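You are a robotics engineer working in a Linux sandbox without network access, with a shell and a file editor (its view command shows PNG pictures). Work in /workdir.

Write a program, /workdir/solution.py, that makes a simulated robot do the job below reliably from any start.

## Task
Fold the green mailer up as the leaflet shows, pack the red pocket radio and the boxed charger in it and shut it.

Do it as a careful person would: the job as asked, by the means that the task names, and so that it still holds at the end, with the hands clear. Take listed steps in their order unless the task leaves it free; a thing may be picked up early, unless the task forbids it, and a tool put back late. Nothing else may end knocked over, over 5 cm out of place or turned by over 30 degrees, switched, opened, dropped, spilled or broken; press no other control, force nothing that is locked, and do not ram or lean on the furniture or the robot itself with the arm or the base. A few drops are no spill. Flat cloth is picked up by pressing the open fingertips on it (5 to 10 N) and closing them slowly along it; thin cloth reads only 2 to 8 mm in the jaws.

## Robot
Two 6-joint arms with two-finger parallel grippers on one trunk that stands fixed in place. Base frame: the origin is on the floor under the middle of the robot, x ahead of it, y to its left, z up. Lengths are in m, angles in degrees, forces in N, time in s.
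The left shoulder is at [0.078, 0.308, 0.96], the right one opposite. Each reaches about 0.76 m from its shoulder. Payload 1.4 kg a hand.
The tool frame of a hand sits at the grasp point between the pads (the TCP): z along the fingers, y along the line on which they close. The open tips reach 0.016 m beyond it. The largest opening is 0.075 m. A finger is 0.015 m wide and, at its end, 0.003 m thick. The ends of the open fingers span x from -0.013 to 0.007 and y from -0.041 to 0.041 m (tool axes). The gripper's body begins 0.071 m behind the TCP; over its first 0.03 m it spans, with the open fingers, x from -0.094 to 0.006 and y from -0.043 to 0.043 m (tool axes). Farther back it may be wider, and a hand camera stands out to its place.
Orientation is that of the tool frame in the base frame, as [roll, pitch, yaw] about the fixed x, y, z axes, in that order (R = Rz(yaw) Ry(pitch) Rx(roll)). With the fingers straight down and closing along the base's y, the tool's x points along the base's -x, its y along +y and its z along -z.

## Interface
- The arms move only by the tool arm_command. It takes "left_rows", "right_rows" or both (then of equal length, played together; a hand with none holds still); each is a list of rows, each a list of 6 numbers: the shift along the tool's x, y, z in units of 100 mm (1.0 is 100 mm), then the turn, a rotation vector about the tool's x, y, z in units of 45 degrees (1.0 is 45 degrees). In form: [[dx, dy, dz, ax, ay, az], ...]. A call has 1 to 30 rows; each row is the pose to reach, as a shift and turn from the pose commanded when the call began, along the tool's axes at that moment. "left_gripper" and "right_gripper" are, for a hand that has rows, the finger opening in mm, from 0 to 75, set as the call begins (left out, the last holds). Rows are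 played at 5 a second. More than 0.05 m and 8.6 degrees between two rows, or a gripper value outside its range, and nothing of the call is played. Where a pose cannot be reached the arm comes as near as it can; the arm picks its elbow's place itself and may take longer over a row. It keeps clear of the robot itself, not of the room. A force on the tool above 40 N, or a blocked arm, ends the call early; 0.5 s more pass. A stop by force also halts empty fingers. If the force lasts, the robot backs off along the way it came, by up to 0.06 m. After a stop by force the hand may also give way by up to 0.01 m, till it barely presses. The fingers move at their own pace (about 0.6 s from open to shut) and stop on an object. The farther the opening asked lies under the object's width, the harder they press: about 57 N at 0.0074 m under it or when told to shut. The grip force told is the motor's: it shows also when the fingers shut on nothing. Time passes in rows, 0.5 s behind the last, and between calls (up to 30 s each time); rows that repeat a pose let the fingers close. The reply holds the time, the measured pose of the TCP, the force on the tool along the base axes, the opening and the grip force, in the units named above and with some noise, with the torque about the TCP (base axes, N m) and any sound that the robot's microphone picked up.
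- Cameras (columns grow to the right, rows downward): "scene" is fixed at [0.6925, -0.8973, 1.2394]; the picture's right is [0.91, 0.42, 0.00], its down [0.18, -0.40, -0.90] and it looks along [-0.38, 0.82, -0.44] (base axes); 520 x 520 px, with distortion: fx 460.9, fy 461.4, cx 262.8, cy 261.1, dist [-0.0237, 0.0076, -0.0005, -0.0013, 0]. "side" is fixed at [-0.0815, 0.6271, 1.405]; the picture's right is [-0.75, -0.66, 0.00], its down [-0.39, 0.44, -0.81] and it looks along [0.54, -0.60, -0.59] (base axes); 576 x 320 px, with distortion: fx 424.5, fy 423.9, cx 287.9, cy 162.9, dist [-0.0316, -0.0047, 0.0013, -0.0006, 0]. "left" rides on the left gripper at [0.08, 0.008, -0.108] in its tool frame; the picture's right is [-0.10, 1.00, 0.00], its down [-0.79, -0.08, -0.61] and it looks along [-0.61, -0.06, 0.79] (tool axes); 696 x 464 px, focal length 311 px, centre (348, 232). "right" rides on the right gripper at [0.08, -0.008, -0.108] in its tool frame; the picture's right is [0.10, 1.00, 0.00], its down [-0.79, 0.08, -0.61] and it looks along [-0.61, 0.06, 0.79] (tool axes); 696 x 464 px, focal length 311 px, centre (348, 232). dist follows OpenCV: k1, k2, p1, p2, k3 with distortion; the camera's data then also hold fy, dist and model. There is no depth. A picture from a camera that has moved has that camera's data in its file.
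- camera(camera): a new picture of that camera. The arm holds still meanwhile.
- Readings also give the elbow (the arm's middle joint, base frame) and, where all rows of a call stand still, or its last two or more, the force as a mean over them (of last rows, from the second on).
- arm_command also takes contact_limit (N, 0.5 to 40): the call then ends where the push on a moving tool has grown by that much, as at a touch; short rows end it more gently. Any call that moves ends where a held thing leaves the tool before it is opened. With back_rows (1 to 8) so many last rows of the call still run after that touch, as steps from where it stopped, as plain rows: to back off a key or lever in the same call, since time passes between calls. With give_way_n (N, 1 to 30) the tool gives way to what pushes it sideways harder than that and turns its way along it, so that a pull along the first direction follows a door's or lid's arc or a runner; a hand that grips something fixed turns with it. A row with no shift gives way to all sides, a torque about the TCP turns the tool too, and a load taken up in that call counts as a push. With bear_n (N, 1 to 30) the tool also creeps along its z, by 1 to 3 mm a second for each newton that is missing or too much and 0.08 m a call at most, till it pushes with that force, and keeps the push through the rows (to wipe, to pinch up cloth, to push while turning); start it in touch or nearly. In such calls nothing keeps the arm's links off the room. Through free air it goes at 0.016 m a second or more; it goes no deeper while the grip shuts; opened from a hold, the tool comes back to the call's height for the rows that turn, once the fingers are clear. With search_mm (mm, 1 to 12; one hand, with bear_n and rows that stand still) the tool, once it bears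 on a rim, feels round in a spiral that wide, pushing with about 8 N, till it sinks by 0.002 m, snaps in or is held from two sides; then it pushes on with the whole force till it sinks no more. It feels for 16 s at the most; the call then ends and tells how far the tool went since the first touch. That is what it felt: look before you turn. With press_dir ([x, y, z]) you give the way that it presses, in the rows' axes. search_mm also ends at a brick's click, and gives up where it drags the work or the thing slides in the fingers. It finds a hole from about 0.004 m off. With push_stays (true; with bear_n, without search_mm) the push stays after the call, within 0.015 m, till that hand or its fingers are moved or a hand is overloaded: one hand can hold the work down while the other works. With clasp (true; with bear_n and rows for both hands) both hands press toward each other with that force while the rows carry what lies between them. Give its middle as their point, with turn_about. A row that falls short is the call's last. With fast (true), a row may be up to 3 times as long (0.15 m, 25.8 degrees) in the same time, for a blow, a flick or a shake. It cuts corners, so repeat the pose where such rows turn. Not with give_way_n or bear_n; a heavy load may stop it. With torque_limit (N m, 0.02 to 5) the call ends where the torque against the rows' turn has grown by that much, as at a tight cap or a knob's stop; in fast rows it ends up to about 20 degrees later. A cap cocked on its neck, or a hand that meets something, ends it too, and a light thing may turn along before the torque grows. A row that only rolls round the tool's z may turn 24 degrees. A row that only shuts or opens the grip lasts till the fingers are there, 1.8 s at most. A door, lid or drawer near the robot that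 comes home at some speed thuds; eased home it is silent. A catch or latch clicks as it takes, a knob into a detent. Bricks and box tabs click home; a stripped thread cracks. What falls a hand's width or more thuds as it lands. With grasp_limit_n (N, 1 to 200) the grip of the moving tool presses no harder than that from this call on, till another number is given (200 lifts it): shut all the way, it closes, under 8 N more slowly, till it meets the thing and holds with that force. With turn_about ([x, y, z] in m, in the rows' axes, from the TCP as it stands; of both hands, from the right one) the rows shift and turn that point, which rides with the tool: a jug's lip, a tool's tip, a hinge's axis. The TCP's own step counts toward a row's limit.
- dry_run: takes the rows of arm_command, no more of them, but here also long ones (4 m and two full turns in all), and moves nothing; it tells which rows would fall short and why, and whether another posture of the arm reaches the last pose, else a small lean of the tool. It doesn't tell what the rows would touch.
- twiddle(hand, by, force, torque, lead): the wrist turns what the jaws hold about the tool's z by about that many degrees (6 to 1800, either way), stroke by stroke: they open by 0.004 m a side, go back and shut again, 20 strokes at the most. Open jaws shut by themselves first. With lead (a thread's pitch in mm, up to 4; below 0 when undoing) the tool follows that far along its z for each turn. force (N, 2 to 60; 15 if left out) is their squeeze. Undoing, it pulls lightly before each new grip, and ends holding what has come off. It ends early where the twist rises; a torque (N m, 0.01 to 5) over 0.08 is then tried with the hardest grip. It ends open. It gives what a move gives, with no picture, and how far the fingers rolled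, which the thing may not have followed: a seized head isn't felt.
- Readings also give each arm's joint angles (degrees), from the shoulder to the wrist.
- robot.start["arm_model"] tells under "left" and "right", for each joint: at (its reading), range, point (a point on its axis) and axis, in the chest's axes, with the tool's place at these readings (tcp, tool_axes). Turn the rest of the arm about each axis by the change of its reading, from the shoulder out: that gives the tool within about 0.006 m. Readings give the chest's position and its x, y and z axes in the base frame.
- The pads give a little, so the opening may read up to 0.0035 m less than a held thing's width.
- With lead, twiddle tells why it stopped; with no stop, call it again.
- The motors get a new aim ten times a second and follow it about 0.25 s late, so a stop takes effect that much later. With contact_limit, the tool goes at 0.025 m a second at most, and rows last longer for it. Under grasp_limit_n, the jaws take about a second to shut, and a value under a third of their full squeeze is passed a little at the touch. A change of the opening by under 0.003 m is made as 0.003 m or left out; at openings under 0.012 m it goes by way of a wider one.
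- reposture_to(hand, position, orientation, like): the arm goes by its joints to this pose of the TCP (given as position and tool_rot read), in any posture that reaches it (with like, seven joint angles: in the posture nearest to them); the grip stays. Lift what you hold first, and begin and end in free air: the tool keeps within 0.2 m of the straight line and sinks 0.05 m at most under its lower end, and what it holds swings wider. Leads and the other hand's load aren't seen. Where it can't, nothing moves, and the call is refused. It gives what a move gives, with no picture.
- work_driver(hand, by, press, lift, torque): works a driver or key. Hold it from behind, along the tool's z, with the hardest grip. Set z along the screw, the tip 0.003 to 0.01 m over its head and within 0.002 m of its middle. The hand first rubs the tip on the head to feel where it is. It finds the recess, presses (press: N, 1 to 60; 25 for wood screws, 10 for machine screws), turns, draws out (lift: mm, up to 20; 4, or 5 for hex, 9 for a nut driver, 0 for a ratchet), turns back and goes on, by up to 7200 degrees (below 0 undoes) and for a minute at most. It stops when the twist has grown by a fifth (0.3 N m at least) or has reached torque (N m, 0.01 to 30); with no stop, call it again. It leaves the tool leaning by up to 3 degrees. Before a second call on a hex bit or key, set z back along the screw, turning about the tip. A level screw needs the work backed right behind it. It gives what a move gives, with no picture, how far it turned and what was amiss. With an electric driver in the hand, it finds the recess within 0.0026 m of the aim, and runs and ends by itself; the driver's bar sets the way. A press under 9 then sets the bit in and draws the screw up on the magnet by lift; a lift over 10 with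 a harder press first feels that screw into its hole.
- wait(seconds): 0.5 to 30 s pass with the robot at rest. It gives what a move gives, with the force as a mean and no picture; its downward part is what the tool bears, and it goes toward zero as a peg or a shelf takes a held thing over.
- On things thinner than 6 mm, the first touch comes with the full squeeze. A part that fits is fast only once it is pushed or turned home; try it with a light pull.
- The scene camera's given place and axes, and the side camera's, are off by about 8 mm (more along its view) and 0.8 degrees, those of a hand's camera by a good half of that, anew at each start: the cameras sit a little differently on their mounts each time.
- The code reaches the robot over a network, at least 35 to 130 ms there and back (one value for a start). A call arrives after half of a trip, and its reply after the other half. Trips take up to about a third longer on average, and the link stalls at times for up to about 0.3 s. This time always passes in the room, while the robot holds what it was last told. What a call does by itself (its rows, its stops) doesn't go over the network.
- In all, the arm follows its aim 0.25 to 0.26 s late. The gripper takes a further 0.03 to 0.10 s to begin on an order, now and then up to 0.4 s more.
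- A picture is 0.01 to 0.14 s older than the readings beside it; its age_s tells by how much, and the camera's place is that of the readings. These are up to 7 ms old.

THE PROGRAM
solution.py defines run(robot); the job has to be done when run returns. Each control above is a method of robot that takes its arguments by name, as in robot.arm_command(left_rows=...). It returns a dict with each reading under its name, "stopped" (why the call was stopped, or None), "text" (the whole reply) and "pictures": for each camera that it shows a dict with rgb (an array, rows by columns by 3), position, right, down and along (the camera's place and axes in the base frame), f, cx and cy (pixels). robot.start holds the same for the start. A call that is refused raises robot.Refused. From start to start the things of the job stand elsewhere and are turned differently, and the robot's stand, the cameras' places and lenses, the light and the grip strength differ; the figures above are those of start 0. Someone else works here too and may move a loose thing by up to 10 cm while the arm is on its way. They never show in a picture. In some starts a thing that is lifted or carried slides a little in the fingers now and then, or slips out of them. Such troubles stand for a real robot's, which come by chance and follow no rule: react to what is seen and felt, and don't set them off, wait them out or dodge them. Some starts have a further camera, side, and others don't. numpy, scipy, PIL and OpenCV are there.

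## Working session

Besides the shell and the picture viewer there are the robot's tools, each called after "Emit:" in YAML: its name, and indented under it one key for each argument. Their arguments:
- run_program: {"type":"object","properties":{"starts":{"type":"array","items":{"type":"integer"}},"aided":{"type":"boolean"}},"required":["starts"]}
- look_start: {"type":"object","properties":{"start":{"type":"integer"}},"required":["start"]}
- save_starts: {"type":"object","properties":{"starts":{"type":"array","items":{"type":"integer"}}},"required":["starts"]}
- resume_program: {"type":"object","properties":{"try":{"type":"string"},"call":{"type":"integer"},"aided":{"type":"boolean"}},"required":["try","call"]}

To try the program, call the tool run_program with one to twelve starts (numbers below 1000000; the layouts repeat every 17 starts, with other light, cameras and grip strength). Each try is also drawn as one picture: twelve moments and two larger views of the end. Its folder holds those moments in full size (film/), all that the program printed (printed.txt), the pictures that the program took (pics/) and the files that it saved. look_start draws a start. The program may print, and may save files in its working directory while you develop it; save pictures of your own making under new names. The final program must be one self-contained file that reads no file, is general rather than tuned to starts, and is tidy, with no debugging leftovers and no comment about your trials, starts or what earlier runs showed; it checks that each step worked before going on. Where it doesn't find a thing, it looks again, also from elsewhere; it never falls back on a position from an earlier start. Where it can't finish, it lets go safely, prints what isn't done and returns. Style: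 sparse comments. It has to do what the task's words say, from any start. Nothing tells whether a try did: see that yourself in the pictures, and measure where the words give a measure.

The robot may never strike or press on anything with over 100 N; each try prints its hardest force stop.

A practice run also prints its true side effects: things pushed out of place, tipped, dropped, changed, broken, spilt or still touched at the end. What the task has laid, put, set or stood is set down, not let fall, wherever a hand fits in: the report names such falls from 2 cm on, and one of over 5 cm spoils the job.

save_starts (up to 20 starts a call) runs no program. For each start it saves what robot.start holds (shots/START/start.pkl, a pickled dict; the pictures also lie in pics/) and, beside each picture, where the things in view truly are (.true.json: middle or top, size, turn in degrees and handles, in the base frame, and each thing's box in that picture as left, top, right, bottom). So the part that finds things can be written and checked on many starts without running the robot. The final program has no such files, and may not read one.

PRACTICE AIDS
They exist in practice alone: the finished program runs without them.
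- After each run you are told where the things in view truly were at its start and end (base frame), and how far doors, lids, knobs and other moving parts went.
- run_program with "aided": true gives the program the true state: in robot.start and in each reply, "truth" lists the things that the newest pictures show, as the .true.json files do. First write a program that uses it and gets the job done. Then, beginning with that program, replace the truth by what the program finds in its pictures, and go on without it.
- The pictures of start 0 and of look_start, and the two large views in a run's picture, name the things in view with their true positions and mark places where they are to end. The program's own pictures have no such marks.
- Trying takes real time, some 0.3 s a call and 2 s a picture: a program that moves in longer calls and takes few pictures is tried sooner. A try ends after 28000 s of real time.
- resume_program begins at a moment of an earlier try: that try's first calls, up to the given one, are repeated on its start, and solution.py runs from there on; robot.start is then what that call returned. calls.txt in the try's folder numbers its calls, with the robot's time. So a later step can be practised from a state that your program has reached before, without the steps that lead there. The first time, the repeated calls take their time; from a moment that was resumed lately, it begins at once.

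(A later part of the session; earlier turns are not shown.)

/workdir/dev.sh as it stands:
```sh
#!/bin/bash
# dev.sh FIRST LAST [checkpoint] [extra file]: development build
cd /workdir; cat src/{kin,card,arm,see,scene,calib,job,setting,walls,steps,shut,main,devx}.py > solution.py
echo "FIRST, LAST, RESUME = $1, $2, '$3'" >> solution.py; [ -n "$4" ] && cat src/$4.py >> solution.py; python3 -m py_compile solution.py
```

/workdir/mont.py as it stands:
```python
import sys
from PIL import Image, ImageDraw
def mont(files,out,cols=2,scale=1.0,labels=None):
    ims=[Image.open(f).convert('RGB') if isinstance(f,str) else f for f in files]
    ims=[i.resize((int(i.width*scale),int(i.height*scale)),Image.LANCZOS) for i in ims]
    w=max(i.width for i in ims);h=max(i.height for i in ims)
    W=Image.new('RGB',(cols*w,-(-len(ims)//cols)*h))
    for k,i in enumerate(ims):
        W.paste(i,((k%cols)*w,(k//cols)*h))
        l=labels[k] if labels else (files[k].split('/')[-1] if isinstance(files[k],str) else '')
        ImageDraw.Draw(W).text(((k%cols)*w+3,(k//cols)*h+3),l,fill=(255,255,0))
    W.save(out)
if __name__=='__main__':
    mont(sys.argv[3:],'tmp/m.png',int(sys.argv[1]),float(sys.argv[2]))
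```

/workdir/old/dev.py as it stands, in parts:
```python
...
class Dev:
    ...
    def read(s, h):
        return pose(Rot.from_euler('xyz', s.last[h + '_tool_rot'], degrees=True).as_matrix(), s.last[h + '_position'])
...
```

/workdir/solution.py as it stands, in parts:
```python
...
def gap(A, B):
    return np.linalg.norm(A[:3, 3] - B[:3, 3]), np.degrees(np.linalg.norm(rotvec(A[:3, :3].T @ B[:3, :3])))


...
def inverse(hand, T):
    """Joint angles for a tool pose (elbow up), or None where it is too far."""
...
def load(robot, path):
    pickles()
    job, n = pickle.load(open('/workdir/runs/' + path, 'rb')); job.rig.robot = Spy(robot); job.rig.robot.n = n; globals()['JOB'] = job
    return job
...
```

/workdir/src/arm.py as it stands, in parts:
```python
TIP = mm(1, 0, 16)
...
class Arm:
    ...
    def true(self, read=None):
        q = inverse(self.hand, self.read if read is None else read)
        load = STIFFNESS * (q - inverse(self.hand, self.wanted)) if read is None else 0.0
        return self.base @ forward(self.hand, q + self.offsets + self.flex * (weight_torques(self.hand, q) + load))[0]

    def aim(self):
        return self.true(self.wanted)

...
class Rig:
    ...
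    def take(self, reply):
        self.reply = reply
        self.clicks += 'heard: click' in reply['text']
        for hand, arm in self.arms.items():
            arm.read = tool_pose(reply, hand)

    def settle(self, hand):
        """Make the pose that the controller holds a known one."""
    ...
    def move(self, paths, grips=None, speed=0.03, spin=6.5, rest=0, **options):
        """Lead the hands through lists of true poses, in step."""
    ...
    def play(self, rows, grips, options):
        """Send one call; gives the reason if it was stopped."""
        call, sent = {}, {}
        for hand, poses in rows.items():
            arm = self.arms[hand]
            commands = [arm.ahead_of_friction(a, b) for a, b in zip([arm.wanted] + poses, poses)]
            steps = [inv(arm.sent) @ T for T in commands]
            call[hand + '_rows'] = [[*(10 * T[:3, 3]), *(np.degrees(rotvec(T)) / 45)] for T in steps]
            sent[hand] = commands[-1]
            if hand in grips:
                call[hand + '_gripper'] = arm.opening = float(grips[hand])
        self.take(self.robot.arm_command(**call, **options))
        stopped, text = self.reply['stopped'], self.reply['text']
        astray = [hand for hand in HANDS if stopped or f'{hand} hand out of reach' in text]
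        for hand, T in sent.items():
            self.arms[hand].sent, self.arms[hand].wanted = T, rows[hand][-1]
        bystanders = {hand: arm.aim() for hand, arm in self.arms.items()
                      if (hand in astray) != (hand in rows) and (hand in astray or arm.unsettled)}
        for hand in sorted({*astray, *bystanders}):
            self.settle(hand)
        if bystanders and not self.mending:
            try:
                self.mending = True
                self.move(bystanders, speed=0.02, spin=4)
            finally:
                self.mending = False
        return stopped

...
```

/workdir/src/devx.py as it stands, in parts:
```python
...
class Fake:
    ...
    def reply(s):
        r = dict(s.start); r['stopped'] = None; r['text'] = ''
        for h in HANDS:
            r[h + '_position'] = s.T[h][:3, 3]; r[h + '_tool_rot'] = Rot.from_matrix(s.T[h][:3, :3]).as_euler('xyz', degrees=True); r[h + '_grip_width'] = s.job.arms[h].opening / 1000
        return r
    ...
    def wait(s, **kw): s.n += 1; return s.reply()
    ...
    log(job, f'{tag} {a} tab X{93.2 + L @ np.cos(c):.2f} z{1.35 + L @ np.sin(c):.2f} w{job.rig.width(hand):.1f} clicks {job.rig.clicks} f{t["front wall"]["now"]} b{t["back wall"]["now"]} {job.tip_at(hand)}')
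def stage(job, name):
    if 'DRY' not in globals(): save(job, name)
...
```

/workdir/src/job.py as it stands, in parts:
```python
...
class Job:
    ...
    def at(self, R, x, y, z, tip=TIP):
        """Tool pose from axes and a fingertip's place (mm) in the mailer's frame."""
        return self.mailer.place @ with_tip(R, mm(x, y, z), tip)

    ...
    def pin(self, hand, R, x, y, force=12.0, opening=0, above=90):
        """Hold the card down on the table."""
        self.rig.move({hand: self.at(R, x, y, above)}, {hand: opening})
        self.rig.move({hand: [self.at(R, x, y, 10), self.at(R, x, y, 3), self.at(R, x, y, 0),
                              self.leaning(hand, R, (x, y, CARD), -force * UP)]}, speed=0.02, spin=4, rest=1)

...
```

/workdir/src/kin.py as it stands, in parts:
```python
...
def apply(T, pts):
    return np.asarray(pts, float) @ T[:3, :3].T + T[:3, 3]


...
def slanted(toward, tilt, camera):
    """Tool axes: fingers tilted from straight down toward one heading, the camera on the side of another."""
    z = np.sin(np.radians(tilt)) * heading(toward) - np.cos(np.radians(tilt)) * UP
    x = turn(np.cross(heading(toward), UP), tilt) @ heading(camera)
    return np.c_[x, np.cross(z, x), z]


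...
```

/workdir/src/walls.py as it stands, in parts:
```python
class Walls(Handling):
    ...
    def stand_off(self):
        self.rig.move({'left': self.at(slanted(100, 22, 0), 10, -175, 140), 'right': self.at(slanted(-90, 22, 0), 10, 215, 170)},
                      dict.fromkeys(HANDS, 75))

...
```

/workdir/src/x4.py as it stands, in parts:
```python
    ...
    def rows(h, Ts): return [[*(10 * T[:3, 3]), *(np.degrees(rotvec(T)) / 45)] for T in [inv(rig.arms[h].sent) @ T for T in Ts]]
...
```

```bash
cd /workdir && cat src/kin.py src/card.py; ls runs | tail -8; cat runs/066_start30/log.txt | cut -c1-220 | head -80
```

```text
import re
from itertools import product

import cv2
import numpy as np
from scipy.ndimage import label, map_coordinates
from scipy.optimize import least_squares
from scipy.spatial import ConvexHull
from scipy.spatial.transform import Rotation as Rot

HANDS = ('left', 'right')
SIDE = {'left': 1.0, 'right': -1.0}
UP = np.array([0.0, 0.0, 1.0])
TABLE = 0.74
JOINT_RANGE = np.array([[-148, 173], [-88, 118], [2, 175], [-88, 88], [2, 178], [-118, 118]], float)


def vec(*a):
    return np.array(a, float)


def mm(*a):
    return np.array(a, float) / 1000


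def unit(v):
    return np.asarray(v, float) / np.linalg.norm(v)


def turn(axis, deg):
    return cv2.Rodrigues(unit(axis) * np.radians(deg))[0]


def pose(R=None, p=None):
    T = np.eye(4)
    if R is not None:
        T[:3, :3] = R
    if p is not None:
        T[:3, 3] = p
    return T


def inv(T):
    return pose(T[:3, :3].T, -T[:3, :3].T @ T[:3, 3])


def apply(T, pts):
    return np.asarray(pts, float) @ T[:3, :3].T + T[:3, 3]


def about(point, axis, deg):
    R = turn(axis, deg)
    return pose(R, np.asarray(point, float) - R @ point)


def nudge(x):
    """Pose of a rotation vector in degrees and a shift in millimetres."""
    return pose(cv2.Rodrigues(np.radians(x[:3]))[0], np.asarray(x[3:]) / 1000)


def on_table(x, y, yaw):
    return pose(turn(UP, yaw), (x, y, TABLE))


def heading(deg):
    return vec(np.cos(np.radians(deg)), np.sin(np.radians(deg)), 0)


def slanted(toward, tilt, camera):
    """Tool axes: fingers tilted from straight down toward one heading, the camera on the side of another."""
    z = np.sin(np.radians(tilt)) * heading(toward) - np.cos(np.radians(tilt)) * UP
    x = turn(np.cross(heading(toward), UP), tilt) @ heading(camera)
    return np.c_[x, np.cross(z, x), z]


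def wrap(deg):
    return (deg + 180.0) % 360.0 - 180.0


def yaw_of(T):
    return np.degrees(np.arctan2(T[1, 0], T[0, 0]))


def rotvec(R):
    return Rot.from_matrix(R[:3, :3]).as_rotvec()


def blend(A, B, s):
    R = A[:3, :3] @ Rot.from_rotvec(s * rotvec(A[:3, :3].T @ B[:3, :3])).as_matrix()
    return pose(R, A[:3, 3] + s * (B[:3, 3] - A[:3, 3]))


def gap(A, B):
    return np.linalg.norm(A[:3, 3] - B[:3, 3]), np.degrees(np.linalg.norm(rotvec(A[:3, :3].T @ B[:3, :3])))


def joint_lines(hand):
    s = SIDE[hand]
    y, z = 0.3 * s, 0.96
    return [(vec(0.06, y, z), vec(0, 0, -s)), (vec(0.08, y, z), vec(0, 1, 0)),
            (vec(0.08, y, z + 0.264), vec(0, 1, 0)), (vec(0.325, y, z + 0.324), vec(0, 1, 0)),
            (vec(0.399, y, z + 0.324), vec(0, 0, s)), (vec(0.399, y, z + 0.324), vec(-s, 0, 0))]


HOME = vec(0, 0, 90, 0, 90, 0)
TOOL_HOME = np.array([[0.0, 0, 1], [0, 1, 0], [-1, 0, 0]])


def forward(hand, q):
    """Tool pose and the joints' lines for six joint angles."""
    T, lines = np.eye(4), []
    for (p, a), d in zip(joint_lines(hand), np.asarray(q) - HOME):
        lines.append((apply(T, p), T[:3, :3] @ a))
        T = T @ about(p, a, d)
    return T @ pose(TOOL_HOME, vec(0.5653, 0.3 * SIDE[hand], 1.24)), lines


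def inverse(hand, T):
    """Joint angles for a tool pose (elbow up), or None where it is too far."""
    s = SIDE[hand]
    w = apply(T, vec(-0.044, 0, -0.1663)) - vec(0.06, 0.3 * s, 0.96)
    bearing = np.arctan2(w[1], w[0])
    c, n = np.cos(bearing), np.sin(bearing)
    R = np.array([[c, n, 0], [-n, c, 0], [0, 0, 1]]) @ T[:3, :3]
    swing = np.arcsin(np.clip(R[1, 2], -1, 1))
    pitch = np.arctan2(-R[2, 2], R[0, 2])
    r = np.hypot(w[0], w[1]) - 0.02 - 0.074 * np.cos(pitch)
    h = w[2] + 0.074 * np.sin(pitch)
    a, b, d = 0.264, np.hypot(0.245, 0.06), np.hypot(r, h)
    if not abs(a - b) + 0.01 < d < a + b:
        return None
    q2 = np.arctan2(r, h) - np.arccos((a * a + d * d - b * b) / (2 * a * d))
    q3 = np.pi - np.arccos((a * a + b * b - d * d) / (2 * a * b)) + np.arctan2(0.06, 0.245)
    q4 = pitch - q2 - q3 + np.pi / 2
    y5 = vec(-np.sin(swing) * np.cos(pitch), np.cos(swing), np.sin(swing) * np.sin(pitch))
    roll = np.arctan2(R[:, 0] @ y5, R[:, 1] @ y5)
    return np.degrees([-s * bearing, q2, q3, q4, np.pi / 2 + s * swing, -s * roll])


def margin(hand, T):
    """Degrees left to the nearest joint limit; below zero where the pose can't be reached."""
    q = inverse(hand, T)
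    if q is None:
        return -50.0
    stretch = q[2] - 26.0
    return min(np.min(q - JOINT_RANGE[:, 0]), np.min(JOINT_RANGE[:, 1] - q), stretch)


CARD = 2.7


def mirrored(half):
    return half + [(-x, y) for x, y in half[::-1]]


def panel_table():
    """The flat blank in mm (x right, y toward the lid): parent, point and axis of the crease, outline."""
    panels = {
        'base': (None, None, None, mirrored([(93.2, -51.4), (93.2, 51.4)])),
        'front': ('base', (0, -51.4), (-1, 0), mirrored([(5, -100), (9, -104), (10.5, -109.4), (90, -109.4), (90, -51.4)])),
        'back': ('base', (0, 51.4), (1, 0), mirrored([(90, 51.4), (90, 109.3)])),
        'lid': ('back', (0, 109.3), (1, 0), mirrored([(82, 109.3), (82, 201.5), (83, 209.3)])),
        'tuck': ('lid', (0, 209.3), (1, 0), mirrored([(78, 209.3), (78, 238), (76, 249), (70, 256.5), (62, 260.3)]))}
    ear = [(90, 54.3), (133, 54.3), (137.3, 58.5), (137.3, 91.5), (112, 106), (90, 107)]
    wing = [(82, 111.5), (90, 113), (100, 117), (108, 123), (118, 134.5), (131.5, 152), (131.5, 185), (82, 201.5)]
    for side, s in (('right', 1), ('left', -1)):
        for name, parent, crease, outline in (
                ('front ear', 'front', 90, [(x, -y) for x, y in ear]), ('back ear', 'back', 90, ear),
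                ('outer', 'base', 93.2, [(93.2, -52.5), (151.3, -52.5), (151.3, 52.5), (93.2, 52.5)]),
                ('top', side + ' outer', 151.3, [(151.3, -48.7), (158.1, -48.7), (158.1, 48.7), (151.3, 48.7)]),
                ('inner', side + ' top', 158.1, [(158.1, -48.5), (214, -45.8), (214, 45.8), (158.1, 48.5)]),
                ('wing', 'lid', 82, wing)):
            panels[f'{side} {name}'] = (parent, (s * crease, 0), (0, -s), [(s * x, y) for x, y in outline])
    return panels


PANELS = panel_table()


def outline_of(name):
    """Anticlockwise corners in metres."""
    pts = np.array(PANELS[name][3], float) / 1000
    return pts if cv2.contourArea(pts.astype(np.float32), True) > 0 else pts[::-1]


def rim_of(name):
    """Points along a panel's edges, with their outward normals."""
    pts, normals, corners = [], [], outline_of(name)
    for a, b in zip(corners, np.roll(corners, -1, 0)):
        length = np.linalg.norm(b - a)
        if length > 0.008:
            t = (b - a) / length
            for s in np.linspace(0.003, length - 0.003, max(2, int(length / 0.004))):
                pts.append([*(a + s * t), 0])
                normals.append([t[1], -t[0], 0])
    return np.reshape(pts, (-1, 3)), np.reshape(normals, (-1, 3))


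CORNERS = {name: np.c_[outline_of(name), np.zeros(len(PANELS[name][3]))] for name in PANELS}
RIMS = {name: rim_of(name) for name in PANELS}


class Mailer:
    """Where the mailer lies and how far each crease is folded."""

    def __init__(self, place, folds=None):
        self.place = place
        self.folds = dict.fromkeys(PANELS, 0.0) | (folds or {})

    def changed(self, folds=None, place=None):
        return Mailer(self.place if place is None else place, self.folds | (folds or {}))

    def frames(self):
        """For each panel, the pose that takes its flat middle plane to where it is."""
        out = {}
        for name, (parent, point, axis, _) in PANELS.items():
            if parent is None:
                out[name] = self.place @ pose(p=mm(0, 0, CARD / 2))
            elif self.folds[name]:
                out[name] = out[parent] @ about(mm(*point, 0), (*axis, 0), self.folds[name])
            else:
                out[name] = out[parent]
        return out

    def varied(self, x, creases):
        """Turned by x[0] degrees, shifted by x[1:3] mm, and the creases folded further by the rest."""
        return self.changed({name: self.folds[name] + d for name, d in zip(creases, x[3:])}, self.place @ nudge((0, 0, x[0], x[1], x[2], 0)))

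    def corners(self):
        return [apply(T, CORNERS[name]) for name, T in self.frames().items()]

    def rim(self):
        return np.vstack([apply(T, RIMS[name][0][::3]) for name, T in self.frames().items()])
065_start21
065_start23
065_start24
065_start29
065_start31
066_start24
066_start30
067_start30
#0 --- finding the things t0
#42 cal [395. -42.] 150 err (array([0.4, 1.3]), np.float64(0.1)) rms 1.00 n 10
#42 table [0.18, 0.74, -0.68, 0.58] stand [0.524, 0.158] 0 A [0.38, -0.02] W -0.08
#42 radio [ 381. -461.] -124 [0.54, 0.67] err (array([ 5., -0.]), -1, 0.749, 0)
#42 charger [434. 332.] -108 [0.41, 0.62, 0.33] err (array([-4.,  0.]), 0, 0.748, 0)
#42 ck 1 call 42
#42 --- clearing room t75
#44 charger [435. 333.] -108 [0.63, 0.63] err (array([-3.,  0.]), 0, 0.748, 0)
#56 SEEN [396. -41.] 150 moved [0. 0.] 0 mis 0.004>0.003 err [1.0, 2.0, 0] 
#56 ck 2 call 56
#56 --- placing the blank t112
#58 right hand out of reach, approached as far as the arm can: row 7 (row 7: the arm would meet the robot's body; short by 0.007 m and 1.0 degrees)
#65 SEEN [395. -16.] 175 moved [15.  4.] -5 mis 0.174>0.003 err [1.0, 2.0, 1] 
#73 SEEN [380. -19.] -180 moved [-0.  1.] 0 mis 0.006>0.004 err [1.0, 2.0, 0] 
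#91 cal [380. -20.] -180 err (array([1.1, 1.4]), np.float64(0.3)) rms 0.94 n 16
#91 ck 3 call 91
#91 --- the front and back walls t192
#101 lift r2 slip-0
#109 lift r2 slip-0
#117 lift r2 slip-0
#125 lift r1 slip-0
#132 SEEN [382. -18.] -180 moved [2. 1.] -0 mis 0.008>0.004 err [2.0, 1.0, 0] f=-1/-0 b=-0/-0 l=1/0
#132 AGAIN the creases of the front and back walls do not bend
#141 lift r2 slip-0
#149 lift r2 slip-1
#157 lift r2 slip-0
#165 lift r2 slip-1
#172 SEEN [382. -18.] -180 moved [0. 0.] -0 mis 0.006>0.004 err [1.0, 0.0, 0] f=-1/-0 b=-0/-0 l=1/0
#172 AGAIN the creases of the front and back walls do not bend
#181 lift r3 slip-1
#189 lift r2 slip-0
#197 lift r2 slip-1
#205 lift r3 slip-1
#212 SEEN [382. -17.] -180 moved [-1.  1.] 0 mis 0.005>0.005 err [1.0, 1.0, 0] f=-1/-0 b=0/0 l=0/0
#212 AGAIN the creases of the front and back walls do not bend
#212 TROUBLE in the front and back walls: the creases of the front and back walls do not bend
```

```bash
cd /workdir && ls runs/066_start30 runs/067_start30; sed -n '1,12p;88,104p' runs/066_start30/calls.txt | cut -c1-300; cat runs/067_start30/log.txt | cut -c1-220; cat runs/067_start30/printed.txt | cut -c1-200; cat src/y1.py
```

```text
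runs/066_start30:
calls.txt
ck_1.pkl
ck_2.pkl
ck_3.pkl
film
film.png
log.txt
pics
printed.txt
seen_132.pkl
seen_172.pkl
seen_212.pkl
seen_56.pkl
seen_65.pkl
seen_73.pkl
solution.py
views.pkl

runs/067_start30:
calls.txt
film
film.png
pics
printed.txt
solution.py
1 0.8 s reposture_to
2 1.6 s reposture_to
3 4.4 s arm_command
4 5.8 s arm_command
5 5.8 s camera
6 5.9 s camera
7 8.2 s arm_command
8 8.2 s camera
9 8.3 s camera
10 10.5 s arm_command
11 10.6 s camera
12 10.7 s camera
88 177.5 s arm_command
89 177.6 s camera
90 181.9 s arm_command
91 181.9 s camera
92 186.0 s arm_command
93 187.8 s arm_command
94 190.8 s arm_command
95 192.6 s arm_command
96 194.2 s arm_command
97 195.8 s arm_command
98 197.7 s arm_command
99 199.8 s arm_command
100 202.6 s arm_command
101 206.2 s arm_command
102 207.4 s arm_command
103 209.0 s arm_command
104 210.6 s arm_command
  #94 pin r [22.8 73.2  5.9] lag [ 24.   36.7 -59.1] F [ 1.2  3.2 19.9] w 0
  #95 up l [  13.4 -112.1   48.9] lag [ 6.6 -7.4 -8.9] F [ 4.8 -3.5  0.9] w 46
  #96 down l [  13.6 -113.     5. ] lag [ 7.6 -7.7 -8. ] F [-0.2  0.3  0.5] w 46
  #97  M[0.38, -0.019, 0.742] y180.0 t0
  #98 down3 l [  14.8 -114.6    0.8] lag [ 7.5 -7.3 -6.8] F [-0.5  0.2  2.8] w 46
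[ 14.8 -68.9   5.5]
  #99 down5 l [  14.7 -114.5    0.9] lag [  9.2  -9.2 -10.8] F [-1.7  0.4  3.4] w 46
[ 14.7 -68.8   5.6]
  #100 push2 l [  13.7 -110.2    4.1] lag [-0.4  5.4 -5.7] F [ 1.5 -2.9  0. ] w 46
[ 13.8 -64.4   8.6]
  #101 push3.2 l [  13.6 -110.2    7.1] lag [-2.7 16.2 -4.2] F [ 1.5 -3.9  0.1] w 46
[ 13.6 -64.4  10.9]
  #102 push4.4 l [  13.2 -109.9   10.9] lag [-4.1 22.2 -3.7] F [-1.8 -3.2 -1.4] w 46
[ 13.4 -64.   14.6]
  #103  M[0.38, -0.02, 0.744] y180.0 t3 bw=3
def run(robot):
    job = load(robot, '066_start30/ck_3.pkl'); job.stand_off()
    job.pin('right', slanted(-90, 45, 0), 20, 75, 20); tips(job, 'pin', 'right')
    R = slanted(90, 5, 0); tip = pad(46, 1); start = vec(20, -119.4, 0); hand = 'left'; rig = job.rig
    rig.move({hand: job.at(R, *(start + 40 * UP), tip)}, {hand: 46}); tips(job, 'up', hand, tip)
    rig.move({hand: [job.at(R, *(start + 5 * UP), tip), job.leaning(hand, R, start, -1.5 * UP, tip)]}, speed=0.015, rest=1); tips(job, 'down', hand, tip); peek(rig, '', hand)
    for f in (3, 5):
        rig.move({hand: job.leaning(hand, R, start, -f * UP, tip)}, rest=1); tips(job, f'down{f}', hand, tip); print(job.tip_at(hand, tip * (1, -1, 1)))
    for push in (2, 3.2, 4.4):
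        here = job.tip_at(hand, tip); rig.move({hand: job.leaning(hand, R, here + (0, 1, 0), vec(0, push, -2), tip)}, speed=0.005, rest=1); tips(job, f'push{push}', hand, tip); print(job.tip_at(hand, tip * (1, -1, 1)))
    peek(rig, '', hand)cat: runs/067_start30/log.txt: No such file or directory
```

```bash
cd /workdir && cat src/setting.py
```

```text
PIVOT = pose(p=mm(0, 35, 0))
SPOTS = [(s * x, y) for s in (1, -1) for x, y in ((190, 0), (125, 0), (112, 78), (112, -76), (50, -85), (50, 25), (100, 160), (45, 235))]
OVERVIEW = (((0.22, 0.42, 0.95), 3, 0), ((0.27, 0.54, 0.99), 14, -35), ((0.33, 0.36, 1.02), 20, 0), ((0.30, 0.2, 0.99), 14, 45))


class Setting(Job):
    """Finds the things and brings the blank to where both hands can work on it."""

    def overview(self):
        views = []
        for (x, y, z), tilt, toward in OVERVIEW:
            self.rig.move({hand: pose(slanted(s * toward, tilt, 180 + s * toward), (x, s * y, z)) for hand, s in SIDE.items()},
                          dict.fromkeys(HANDS, 75), speed=0.04, rest=2)
            views += [self.rig.look(hand) for hand in HANDS]
        self.rig.move(PARKED, speed=0.04)
        return views

    def look_around(self):
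        for hand in HANDS:
            self.rig.settle(hand)
        self.rig.move(PARKED)
        self.calibration = Calibration(self.rig)
        for _ in range(3):
            views = self.overview()
            place = self.calibration.survey(find_blank(views + [self.rig.look('scene')])[0], 5)
            if place is not None:
                break
        else:
            raise Trouble('the blank does not lie still')
        for view in views:
            self.rig.locate(view)
        views += self.calibration.views
        self.mailer = Mailer(place)
        self.table = Table(views, self.mailer)
        self.stand = find_stand(views, self.mailer) or self.stand
        self.choose_places()
        report(self, views); pickle.dump((views, self.mailer), open('views.pkl', 'wb'))  #D
        for item in self.items:
            if not item.find(views, self.top()):
                self.seek(item)
            report_item(self, item)  #D

    def top(self):
        return (self.table.margin(GRID) > 0.02) & (self.stand.clearance(GRID) > 0.01)

    def choose_places(self):
        """Where the front and back walls are folded, where the rest is, and where the blank has room to turn."""
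        foot = apply(self.stand.place, vec((0, 0, 0), (0, 0.1, 0)))[:, 0].mean()
        x = max(np.clip(foot - 0.11, 0.335, 0.38), min(self.table.near + 0.075, 0.39))
        ys = np.arange(-0.02, -0.2, -0.01)
        y = max(ys[:6], key=lambda y: min(0.03, self.stand.clearance(Mailer(on_table(x, y, 180)).rim()).min()))
        self.first, self.second = on_table(x, y, 180), on_table(np.clip(x, 0.35, 0.38), -0.03, -90)
        self.turning = max((vec(max(x, 0.355), w, TABLE) for w in ys[ys <= y]), key=lambda p: min(0.26, self.stand.clearance(p)))

    def stroke(self, place):
        """The places that the blank passes in its next slide, or None where it has arrived."""
        shift, angle = gap(place, self.first)
        if shift < 0.012 and angle < 4:
            return None
        here, goal = place @ PIVOT, self.first @ PIVOT
        share = wrap(yaw_of(goal) - yaw_of(here)) / max(1, np.ceil(angle / 45))
        aims = [(goal[:3, 3], share)] * bool(angle <= 45) + [(self.turning, share * part) for part in (1, 0.5, 0)]
        ways = []
        for point, rotation in aims:
            shift = (point - here[:3, 3]) * min(1, 0.14 / (np.linalg.norm(point - here[:3, 3]) + 1e-9))
            ways.append([on_table(*(here[:3, 3] + s * shift)[:2], yaw_of(here) + s * rotation) @ inv(PIVOT) for s in np.linspace(0, 1, 9)])
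        clearance = lambda P: self.stand.clearance(self.mailer.changed(place=P).rim()).min()
        enough = min(0.022, clearance(place) - 0.002)
        return max(ways, key=lambda way: min(enough, *map(clearance, way)))

    def finger_track(self, hand, points, holds=((24, 180), (38, 180))):
        """Poses that lead shut fingertips along some points, in the first hold with room enough, or None."""
        toward = bearing_from(hand, points[len(points) // 2])
        for tilt, camera in holds:
            poses = [with_tip(slanted(toward, tilt, toward + camera), p) for p in points]
            if self.room(hand, [*poses[::4], raised(poses[0], 0.08), raised(poses[-1], 0.09)]) > 0.022:
                return poses
        return None

    def tracks(self, way):
        """For both hands, tracks on two far-apart spots of the blank, or None."""
        options = {hand: [] for hand in HANDS}
        for spot in SPOTS:
            points = np.array([apply(P, mm(*spot, 2)) for P in way])
            for hand in HANDS:
                poses = self.table.margin(points).min() > 0.025 and self.finger_track(hand, points)
                if poses:
                    options[hand].append((points, poses))
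        best, tracks = 0.15, None
        for (a, left), (b, right) in product(options['left'], options['right']):
            apart = (a - b)[:, 1].min()
            if (score := min(apart, 0.6 - apart) + 0.1 * min(0, left[4][2, 2] * right[4][2, 2] - 0.8)) > best:
                best, tracks = score, {'left': left, 'right': right}
        return tracks

    def place_blank(self):
        for _ in range(14):
            way = self.stroke(self.mailer.place)
            if way is None:
                return
            tracks = self.tracks(way) or self.tracks(way := way[:5])
            if tracks is None:
                raise Trouble('the blank lies out of reach')
            self.drag(tracks)
            self.mailer = self.mailer.changed(place=way[-1])
            self.overlook(middle=(0, 35, 0))
        raise Trouble('the blank does not slide where it should')

    def set_up(self):
        for _ in range(3):
            self.place_blank()
            self.travel(PARKED, 75)
            place = self.calibration.survey(self.mailer.place, 3)
            if place is not None:
                self.mailer = Mailer(place)
                report(self)  #D
                return
            self.overlook(middle=(0, 35, 0))
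        raise Trouble('the blank does not lie still')

    def turning_way(self):
        """The places that the mailer passes from the first working place to the second."""
        stops = [self.first, on_table(*self.turning[:2], 195), on_table(*self.turning[:2], 255), self.second]
        return [blend(A, B, s) for A, B, n in zip(stops, stops[1:], (2, 4, 2)) for s in np.arange(1, n + 1) / n]


def gripping(place, item, flip, tilt):
    """The tool pose that takes an item across its width, the fingertips tilted along its length."""
    camera = yaw_of(place) + flip
    return with_tip(slanted(camera + 180, tilt, camera), place[:3, 3] + mm(0, 0, item.size[2] - GRIP_DEPTH))


def backed(T, distance):
    return T @ pose(p=(0, 0, -distance))


GRIP_DEPTH = 11
PLAIN_TILTS, ALL_TILTS = (0, 10), (0, 10, -10, 20, -20, 28, -28, 35, -35)


class Handling(Setting):
    """Picks the items up and sets them down."""

    def grasp(self, item, place, tilts):
        """The hand, pose and tilt for taking an item at a place, or None."""
        for tilt in tilts:
            options = [(hand, gripping(place, item, flip, tilt)) for hand in HANDS for flip in (0, 180) if SIDE[hand] * place[1, 3] > -0.1]
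            rooms = [self.room(hand, [T, backed(T, 0.09), raised(T, 0.04)]) for hand, T in options]
            if max(rooms) > 0.02:
                return *options[int(np.argmax(rooms))], tilt
        return None

    def views_of(self, point, count):
        """Pictures of a point from directions far apart."""
        hand = 'left' if point[1] > self.second[1, 3] else 'right'
        toward, views = bearing_from(hand, point), []
        for swing, tilt, distance in ((-50, 12, 0.28), (50, 12, 0.28), (0, 22, 0.32), (0, 5, 0.3), (-25, 20, 0.36), (25, 20, 0.36), (0, 30, 0.42)):
            T = viewing(point, slanted(toward + swing, tilt, toward + swing + 180), distance)
            if len(views) < count and self.room(hand, [T]) > 0.02:
                self.travel({hand: T}, 75)
                views.append(self.rig.look(hand))
        return views

    def seek(self, item):
        """Find an item anew: round its last place, then all over the table."""
        views = [] if item.place is None else self.views_of(item.place[:3, 3], 3)
        if views and item.find(views, self.top()):
            return
        for y, x in product((0.2, 0.42, -0.2, -0.42, 0.0), (0.13, 0.32)):
            self.travel(PARKED)
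            views += self.views_of(vec(self.table.near + x, y, TABLE), 2)
            if views and item.find(views, self.top()):
                return
        raise Trouble(f'the {item.name} is not to be seen')

    def tow(self, item):
        """Draw an item that no grasp reaches toward the nearer arm."""
        hand = 'left' if item.place[1, 3] > self.second[1, 3] else 'right'
        home = vec(max(0.36, self.table.near + 0.08), SIDE[hand] * 0.36, TABLE)
        way = unit(home - item.place[:3, 3])
        reach = 1 / np.max(np.abs(way @ item.place[:3, :2]) / (item.size[:2] / 2000 - 0.014))
        start = item.place[:3, 3] + reach * way + mm(0, 0, item.size[2])
        poses = self.finger_track(hand, [start + s * way for s in np.linspace(0, 0.08, 9)], product((24, 38, 52), (90, -90)))
        if poses is None:
            raise Trouble(f'the {item.name} lies out of reach')
        self.drag({hand: poses}, 4.0)
        item.place = pose(p=0.08 * way) @ item.place
        self.seek(item)

    def holds(self, hand, item):
        return abs(self.rig.width(hand) - item.size[1]) < 6

    def pick_up(self, item):
        """Take an item and lift it a little; gives the hand and its tilt."""
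        for _ in range(8):
            grasp = self.grasp(item, item.place, ALL_TILTS)
            if grasp is None:
                self.tow(item)
                continue
            (hand, T, tilt), expected = grasp, item.place
            self.travel({other(hand): PARKED[other(hand)], hand: backed(T, 0.09)}, 75)
            if not item.find([self.rig.look(hand)], self.top()) or gap(expected, item.place)[0] > 0.012:
                self.seek(item)
                self.travel({hand: backed(T, 0.09)})
            report_item(self, item)  #D
            shift, angle = gap(expected, item.place)
            if shift > 0.012 or angle > 8:
                continue
            T = item.place @ inv(expected) @ T
            self.rig.move({hand: backed(T, 0.03)}, speed=0.02, rest=1)
            lag = pose(p=T[:3, 3] - backed(self.arms[hand].true(), -0.03)[:3, 3])
            self.rig.move({hand: lag @ T}, speed=0.008, rest=2)
            if self.arms[hand].true()[2, 3] < T[2, 3] + 0.005:
                self.rig.move({}, {hand: 0}, rest=7, grasp_limit_n=12)
                self.rig.lost_at = None
                self.held = hand, item, inv(self.arms[hand].true()) @ item.place
                if self.holds(hand, item):
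                    self.rig.move({hand: raised(T, 0.035)}, speed=0.012, rest=1)
                if self.holds(hand, item):
                    return hand, tilt
            log(self, f'MISSED {item.name} w{self.rig.width(hand):.1f} dz{1000 * (self.arms[hand].true()[2, 3] - T[2, 3]):.1f}')  #D
            self.let_go(hand)
            self.seek(item)
        raise Trouble(f'the {item.name} could not be picked up')

    def let_go(self, hand):
        self.held = None
        self.rig.move({}, {hand: 75}, rest=3, grasp_limit_n=200)
        self.rig.move({hand: backed(self.arms[hand].aim(), 0.08)}, speed=0.02)

    def has_dropped(self):
        """Whether the held item is gone from the fingers; if so, its place is a guess."""
        hand, item, grip = self.held
        if self.holds(hand, item):
            return False
        place = (self.rig.lost_at or {hand: self.arms[hand].true()})[hand] @ grip
        item.place, self.held = on_table(*place[:2, 3], yaw_of(place)), None
        log(self, f'DROPPED {item.name}')  #D
        return True

    def put_aside(self, area):
        """Set the held item down at the nearest place outside an area at which an upright hand can take it."""
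        hand, item, grip = self.held
        here, distance = self.arms[hand].aim(), distance_from(area)
        others = [thing.place[:3, 3] for thing in self.items if thing is not item]
        points = GRID[::3, ::3][self.table.margin(GRID[::3, ::3]) > 0.06]
        points = points[(np.linalg.norm(points - (0.06, SIDE[hand] * 0.3, TABLE), axis=1) < 0.45) & (np.linalg.norm(points - others[0], axis=1) > 0.17)]
        points = points[np.argsort(np.linalg.norm(points - item.place[:3, 3], axis=1))]
        for point, swing in product(points, (0, 180, 35, 215, -35, 145, 90, -90)):
            place = on_table(*point[:2], bearing_from(hand, point) + swing)
            T = place @ inv(grip)
            if (item.apart(distance, place) > 0.035 and self.table.margin(item.corners(place)).min() > 0.025 and self.room(hand, [T, backed(T, 0.08)]) > 0.025
                    and self.grasp(item, place, (0,)) and self.room(hand, way := self.way(hand, here, raised(T, 0.035))) > 0.015):
                break
        else:
            self.set_down()
            raise Trouble(f'there is no room to put the {item.name} aside')
        self.rig.move({hand: way}, speed=0.025, rest=1)
        if self.has_dropped():
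            self.rig.move({hand: backed(way[-1], 0.06)}, {hand: 75}, grasp_limit_n=200)
            self.seek(item)
        else:
            self.set_down()

    def set_down(self):
        """Lower the held item onto the table right below it."""
        hand, item, grip = self.held
        place = self.arms[hand].true() @ grip
        self.rig.move({hand: raised(self.arms[hand].aim(), TABLE - 0.001 - place[2, 3])}, speed=0.008, rest=2)
        place = self.arms[hand].true() @ grip
        item.place = on_table(*place[:2, 3], yaw_of(place))
        self.let_go(hand)

    def working_area(self):
        """The cells that the blank, and the hands at their lowest, will pass over."""
        places = [self.mailer.place]
        while len(places) < 100 and (way := self.stroke(places[-1])):
            places += way[2::2]
        polygons = [pts for P in places for pts in Mailer(P).corners()]
        polygons += [pts for P in self.turning_way() for pts in Mailer(P, {'front': 70, 'back': 70}).corners()]
        for P, x, y in ((self.first, (-110, 40), (-250, 300)), (self.second, (-320, 320), (-120, 130))):
            polygons.append(apply(P, [mm(x[i], y[j], 0) for i, j in ((0, 0), (1, 0), (1, 1), (0, 1))]))
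        return footprint(polygons)

    def clear_table(self):
        area = self.working_area()
        for item in self.items:
            for _ in range(4):
                if item.apart(distance_from(area), item.place) > 0.018:
                    break
                self.pick_up(item)
                self.put_aside(area)
            else:
                raise Trouble(f'the {item.name} could not be put out of the way')
        self.travel(PARKED, 75)
        self.overlook(middle=(0, 35, 0))
```

```bash
cd /workdir && cat lib.py | head -40; ./dev.sh 0 9; cat > t22.py <<'E'
exec(open('solution.py').read())
for f in ('066_start30/ck_1','066_start30/ck_2','066_start30/ck_3','066_start24/ck_1'):
    job, n = pickle.load(open(f'runs/{f}.pkl','rb')) if 0 else (None,None)
    import __main__
    class U(pickle.Unpickler):
        def find_class(s, m, n):
            return globals()[n] if n in globals() and not m.startswith(('numpy','scipy')) else super().find_class(m, n)
    job, n = U(open(f'runs/{f}.pkl','rb')).load()
    for h, a in job.arms.items():
        print(f, h, 'read-wanted', 1000*(a.read[:3,3]-a.wanted[:3,3]), np.round(gap(a.read,a.wanted)[1],2), 'dq', np.round(inverse(h,a.read)-inverse(h,a.wanted),2).tolist(), 'drift', np.round(a.drift,2).tolist())
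E
python3 t22.py; sed -n 55,66p runs/066_start30/calls.txt; cat runs/066_start30/printed.txt | cut -c1-200 | head
```

```text
import glob,json,pickle,sys,time,os
from PIL import Image
from mont import mont
for f in ('kin','card','arm','see','scene','calib','job','setting','walls','steps','shut','main','devx'): exec(open(f'/workdir/src/{f}.py').read())
np.set_printoptions(suppress=True,precision=2,linewidth=200)
def readpic(f):
    p=json.load(open(f[:-4]+'.json')); p['rgb']=np.array(Image.open(f).convert('RGB')); return p
def draw(v,mailer=None,edges=None):
    im=v.rgb.copy()
    if mailer is not None:
        for n,T in v.faces(mailer).items():
            pts=clipped(apply(T,CORNERS[n]),v.pose)
            if len(pts)>2: cv2.polylines(im,[np.round(v.project(pts)*8).astype(np.int32)],True,(255,0,255),1,cv2.LINE_AA,3)
    if edges is not None:
        for u in edges.uv: cv2.circle(im,(int(u[0]+.5),int(u[1]+.5)),1,(255,255,0),-1)
    return Image.fromarray(im)
class U(pickle.Unpickler):
    def find_class(s,m,n): return globals()[n] if m=='<run_path>' else super().find_class(m,n)
def unp(f): return U(open(f,'rb')).load()
066_start30/ck_1 left read-wanted [2.4 1.6 0.8] 0.32 dq [-0.03, 0.32, -0.48, -0.12, -0.02, -0.15] drift [-0.1, 0.3, -0.3, -0.2, -0.2, -0.2]
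066_start30/ck_1 right read-wanted [ 1.6 -0.8  0.2] 0.48 dq [0.06, -0.02, -0.02, -0.37, 0.02, -0.15] drift [-0.1, -0.3, -0.3, -0.2, -0.2, -0.2]
066_start30/ck_2 left read-wanted [-2.4 -1.5  0.6] 0.38 dq [0.42, -0.49, 0.51, -0.37, 0.01, 0.35] drift [0.1, 0.3, -0.3, -0.2, -0.19, 0.2]
066_start30/ck_2 right read-wanted [ 1.9 -0.2  1.8] 0.3 dq [-0.31, -0.02, -0.41, 0.2, -0.17, -0.16] drift [0.1, 0.3, -0.3, -0.2, 0.2, 0.2]
066_start30/ck_3 left read-wanted [ 4.7 -2.9 -5.5] 2.24 dq [-0.32, 0.13, 1.1, -1.99, -2.1, 0.22] drift [-0.1, 0.3, -0.3, -0.2, 0.2, -0.2]
066_start30/ck_3 right read-wanted [-0.4  0.2 -0.6] 0.23 dq [-0.06, 0.11, 0.05, 0.03, -0.06, 0.06] drift [-0.1, 0.3, -0.3, 0.2, 0.2, 0.2]
066_start24/ck_1 left read-wanted [-0.8  0.5 -0. ] 0.35 dq [0.03, -0.22, 0.22, -0.13, 0.33, -0.01] drift [-0.1, -0.3, 0.3, -0.2, 0.2, -0.2]
066_start24/ck_1 right read-wanted [ 0.8  0.1 -0.6] 0.09 dq [0.07, 0.14, 0.01, -0.17, -0.06, 0.02] drift [-0.1, 0.3, -0.3, -0.2, 0.2, -0.2]
55 111.7 s camera
56 111.8 s camera
57 114.3 s arm_command
58 116.3 s arm_command
59 117.1 s reposture_to
60 119.9 s arm_command
61 121.1 s arm_command
62 123.5 s arm_command
63 125.7 s arm_command
64 125.8 s camera
65 125.9 s camera
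66 128.5 s arm_command
  #58 right hand out of reach, approached as far as the arm can: row 7 (row 7: the arm would meet the robot's body; short by 0.007 m and 1.0 degrees)
mishap: a flap could not be lifted
#132 AGAIN the creases of the front and back walls do not bend
mishap: a flap could not be lifted
#172 AGAIN the creases of the front and back walls do not bend
mishap: a flap could not be lifted
#212 AGAIN the creases of the front and back walls do not bend
#212 TROUBLE in the front and back walls: the creases of the front and back walls do not bend
```

```bash
cd /workdir && python3 - <<'E'
import re
s=open('src/arm.py').read()
s=s.replace("""            self.arms[hand].sent, self.arms[hand].wanted = T, rows[hand][-1]
""","""            self.arms[hand].sent, self.arms[hand].wanted = T, rows[hand][-1]
        trace(self, rows)  #D
""")
open('src/arm.py','w').write(s)
s=open('src/devx.py').read()
s=s.replace("def stage(job, name):","""def trace(rig, rows):
    if 'DRY' in globals(): return
    o = []
    for h in rows:
        a = rig.arms[h]; q, w = inverse(h, a.read), inverse(h, a.wanted); r = rig.reply
        o.append(f"{h[0]} n{len(rows[h])} tip{(1000 * apply(a.true(), TIP)).round().astype(int).tolist()} dq{None if q is None or w is None else (q - w).round(1).tolist()} F{np.round(r.get(h + '_mean force', r[h + '_force'])).astype(int).tolist()} w{1000 * r[h + '_grip_width']:.0f}")
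    f = sys._getframe(3); names = []
    while f and len(names) < 3: names.append(f.f_code.co_name); f = f.f_back
    open('trace.txt', 'a').write(f"#{rig.robot.n} {'<'.join(names)} {' | '.join(o)}\\n")
    open('texts.txt', 'a').write(f"#{rig.robot.n} {rig.reply['text'][:400]!r}\\n")
def stage(job, name):""")
open('src/devx.py','w').write(s)
E
./dev.sh 2 2 066_start30/ck_2.pkl
```

```text
(no output)
```

Emit:
resume_program:
  try: "066_start30"
  call: 56
  aided: true

```text
start 30: the program ran to its end; ended at 167 s after 26 calls; force stops 0; side effects: none; picture: runs/068_start30/film.png
truly, at the start (base frame, m): green mailer middle [0.395, -0.043, 0.741], turned 150.0 degrees; red pocket radio middle [0.375, -0.462, 0.749], turned -123.0 degrees; green mailer inside top [0.393, -0.046, 0.743], turned 150.0 degrees; boxed charger middle [0.438, 0.331, 0.748], turned -108.0 degrees; green mailer right front ear middle [0.338, 0.082, 0.741], turned to -0.0 degrees (shut 90.0, open 0.0); green mailer right wall top middle [0.261, 0.035, 0.741], turned to -0.0 degrees (shut 90.0, open 0.0); green mailer right inner wall middle [0.234, 0.051, 0.741], turned to -0.0 degrees (shut 90.0, open 0.0); green mailer right outer wall middle [0.289, 0.019, 0.741], turned to -0.0 degrees (shut 90.0, open 0.0); green mailer front wall middle [0.436, 0.026, 0.741], turned to 0.0 degrees (shut 90.0, open 0.0); green mailer lid middle [0.314, -0.181, 0.741], turned to -0.0 degrees (shut 90.0, open 0.0); green mailer right lid wing middle [0.225, -0.129, 0.741], turned to 0.0 degrees (shut 90.0, open 0.0); green mailer back wall middle [0.354, -0.113, 0.741], turned to -0.0 degrees (shut 90.0, open 0.0); green mailer tuck flap middle [0.276, -0.245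, 0.741], turned to -0.0 degrees (shut 90.0, open 0.0); green mailer right back ear middle [0.258, -0.054, 0.741], turned to 0.0 degrees (shut 90.0, open 0.0); green mailer left lid wing middle [0.403, -0.233, 0.741], turned to 0.0 degrees (shut 90.0, open 0.0); green mailer left back ear middle [0.452, -0.168, 0.741], turned to 0.0 degrees (shut 90.0, open 0.0)
truly, at the end (base frame, m): green mailer middle [0.382, -0.022, 0.742], turned 176.0 degrees; red pocket radio middle [0.375, -0.462, 0.749], turned -123.0 degrees; green mailer inside top [0.381, -0.026, 0.743], turned 176.0 degrees; boxed charger middle [0.441, 0.366, 0.748], turned 10.0 degrees; green mailer tuck flap middle [0.365, -0.256, 0.742], turned to 0.0 degrees (shut 90.0, open 0.0); green mailer right lid wing middle [0.268, -0.174, 0.742], turned to 0.1 degrees (shut 90.0, open 0.0); green mailer lid middle [0.371, -0.181, 0.741], turned to 0.0 degrees (shut 90.0, open 0.0); leaflet middle [0.624, 0.35, 0.873], turned -90.0 degrees; green mailer left lid wing middle [0.474, -0.188, 0.742], turned to 0.0 degrees (shut 90.0, open 0.0); green mailer right back ear middle [0.264, -0.093, 0.742], turned to 0.0 degrees (shut 90.0, open 0.0); green mailer back wall middle [0.376, -0.102, 0.742], turned to -0.0 degrees (shut 90.0, open 0.0); green mailer right front ear middle [0.275, 0.065, 0.742], turned to 0.0 degrees (shut 90.0, open 0.0); green mailer front wall middle [0.387, 0.058, 0.742], turned to -0.0 degrees (shut 90.0, open 0.0); green mailer left back ear middle [0.488, -0.108, 0.742], turned to 0.0 degrees (shut 90.0, open 0.0)
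truly, parts that move: green mailer right front ear turns from 90 (shut) to 0 (open) degrees: -0 at the start, -0 to -0 on the way, 0 at the end; green mailer right wall top turns from 90 (shut) to 0 (open) degrees: -0 at the start, -0 to -0 on the way, -0 at the end; green mailer right inner wall turns from 90 (shut) to 0 (open) degrees: -0 at the start, -0 to -0 on the way, -0 at the end; green mailer right outer wall turns from 90 (shut) to 0 (open) degrees: -0 at the start, -0 to -0 on the way, 0 at the end; green mailer front wall turns from 90 (shut) to 0 (open) degrees: 0 at the start, 0 to 0 on the way, -0 at the end; green mailer lid turns from 90 (shut) to 0 (open) degrees: -0 at the start, -0 to -0 on the way, 0 at the end; green mailer right lid wing turns from 90 (shut) to 0 (open) degrees: 0 at the start, 0 to 0.1 on the way, 0.1 at the end; green mailer back wall turns from 90 (shut) to 0 (open) degrees: -0 at the start, -0 to -0 on the way, -0 at the end
DONE 82 44
```

```bash
cd /workdir && cut -c1-230 runs/068_start30/trace.txt; grep -n "reach" runs/068_start30/texts.txt | cut -c1-500; cat runs/068_start30/log.txt | cut -c1-200
```

```text
#57 travel<drag<place_blank l n8 tip[395, 58, 823] dq[-0.1, -0.2, 0.3, -0.3, 0.0, -0.3] F[-2, 1, 1] w0 | r n8 tip[404, -229, 821] dq[0.1, 0.3, 0.1, -0.6, 0.2, 0.1] F[-2, 0, 0] w0
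#58 drag<place_blank<set_up l n9 tip[394, 58, 744] dq[0.0, -2.0, -1.2, -0.8, -0.1, -0.1] F[-1, 1, 10] w0 | r n9 tip[402, -230, 745] dq[-0.2, -2.1, -0.6, -1.4, -0.2, -0.0] F[-3, 0, 10] w0
#59 drag<place_blank<set_up l n11 tip[339, 61, 745] dq[-0.5, -1.9, -1.7, -5.3, 2.6, -0.6] F[3, 0, 5] w0 | r n11 tip[480, -181, 744] dq[-0.3, -1.7, -0.2, 1.7, 1.7, -0.5] F[-6, -3, 8] w0
#60 drag<place_blank<set_up l n3 tip[328, 61, 745] dq[-0.6, -1.7, -2.0, -5.8, 2.5, -0.6] F[4, -2, 5] w0 | r n3 tip[485, -173, 744] dq[0.0, -1.5, -0.5, 1.5, 1.5, -0.3] F[-2, -1, 4] w0
#61 drag<place_blank<set_up l n9 tip[331, 61, 836] dq[-0.2, -0.0, -0.1, -0.2, 0.1, -0.2] F[1, -1, -3] w0 | r n9 tip[487, -173, 837] dq[-0.0, 0.1, -0.7, 0.6, 0.0, -0.0] F[-1, 0, 0] w0
#62 travel<overlook<place_blank l n8 tip[309, 87, 862] dq[-0.1, -0.1, 0.1, -0.0, 0.0, 0.0] F[-2, 1, 0] w75 | r n8 tip[294, -177, 864] dq[0.5, -0.6, 0.2, 0.3, 0.2, 0.5] F[2, 1, 0] w75
#65 travel<set_up<run l n14 tip[274, 431, 913] dq[0.0, 0.4, -0.1, -0.4, 0.1, -0.0] F[-2, -1, -1] w75 | r n14 tip[273, -430, 914] dq[0.0, 0.4, -0.3, 0.1, -0.2, 0.1] F[-2, 1, -1] w75
#66 survey<set_up<run l n3 tip[274, 431, 913] dq[0.0, 0.4, -0.1, -0.4, 0.1, -0.0] F[-1, -1, 0] w75 | r n3 tip[273, -430, 914] dq[0.1, 0.4, -0.3, 0.1, -0.1, 0.1] F[-1, 1, 0] w75
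#68 survey<set_up<run l n19 tip[350, -68, 854] dq[0.3, -0.0, -0.5, 0.7, 0.1, 0.3] F[-1, 4, 0] w75
#70 survey<set_up<run l n23 tip[234, 78, 940] dq[-0.1, -0.0, 0.1, -0.3, -0.2, -0.0] F[2, -1, 1] w75
#72 survey<set_up<run l n7 tip[246, -92, 934] dq[-0.4, 0.0, -0.4, 0.4, -0.1, -0.5] F[-1, 2, 0] w75
#74 survey<set_up<run l n15 tip[271, 432, 913] dq[-0.4, 0.2, -0.0, -0.2, 0.1, -0.4] F[-1, 0, -1] w75
#75 survey<set_up<run r n19 tip[352, -110, 853] dq[-0.1, -0.5, 0.1, 0.2, -0.3, -0.3] F[0, -1, 1] w75
#77 survey<set_up<run r n26 tip[278, -193, 906] dq[0.1, -0.3, 0.0, 0.1, 0.1, 0.2] F[1, 0, 0] w75
#79 survey<set_up<run r n24 tip[379, -212, 838] dq[0.0, -0.2, 0.2, 0.1, 0.2, -0.1] F[2, 1, 0] w75
#81 survey<set_up<run r n18 tip[273, -430, 914] dq[0.1, 0.3, -0.3, 0.1, 0.0, 0.1] F[-2, 1, -1] w75
#56 --- placing the blank t0
#64 SEEN [382. -19.] 177 moved [2. 1.] -3 mis 0.080>0.004 err [0.0, 3.0, 1] 
#82 cal [382. -21.] 177 err (array([0.4, 0.9]), np.float64(0.6)) rms 0.94 n 16
#82 ck 3 call 82
```

```bash
cd /workdir && cat > src/y1.py <<'E'
def run(robot):
    job = load(robot, '068_start30/ck_3.pkl'); rig = job.rig; job.stand_off()
    def st(tag):
        r = rig.reply; a = job.arms['left']
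        print(tag, 'dq', (inverse('left', a.read) - inverse('left', a.wanted)).round(1).tolist(), 'F', r['left_force'], (1000 * a.read[:3, 3]).round(1).tolist())
    job.pin('left', slanted(90, 45, 0), 0, -25, 12); st('pinned')
    rig.settle('right'); st('after reposture of right')
    rig.take(rig.robot.wait(seconds=1)); st('wait')
    rig.move({'left': job.arms['left'].aim()}, rest=2); st('zero row')
    rig.move({'left': job.at(slanted(90, 45, 0), 0, -25, 60)}, rest=2); st('up')
    rig.move({'left': job.at(slanted(90, 45, 0), 0, -25, 80)}, rest=2); st('up')
E
./dev.sh 2 2 066_start30/ck_2.pkl y1
```

```text
(no output)
```

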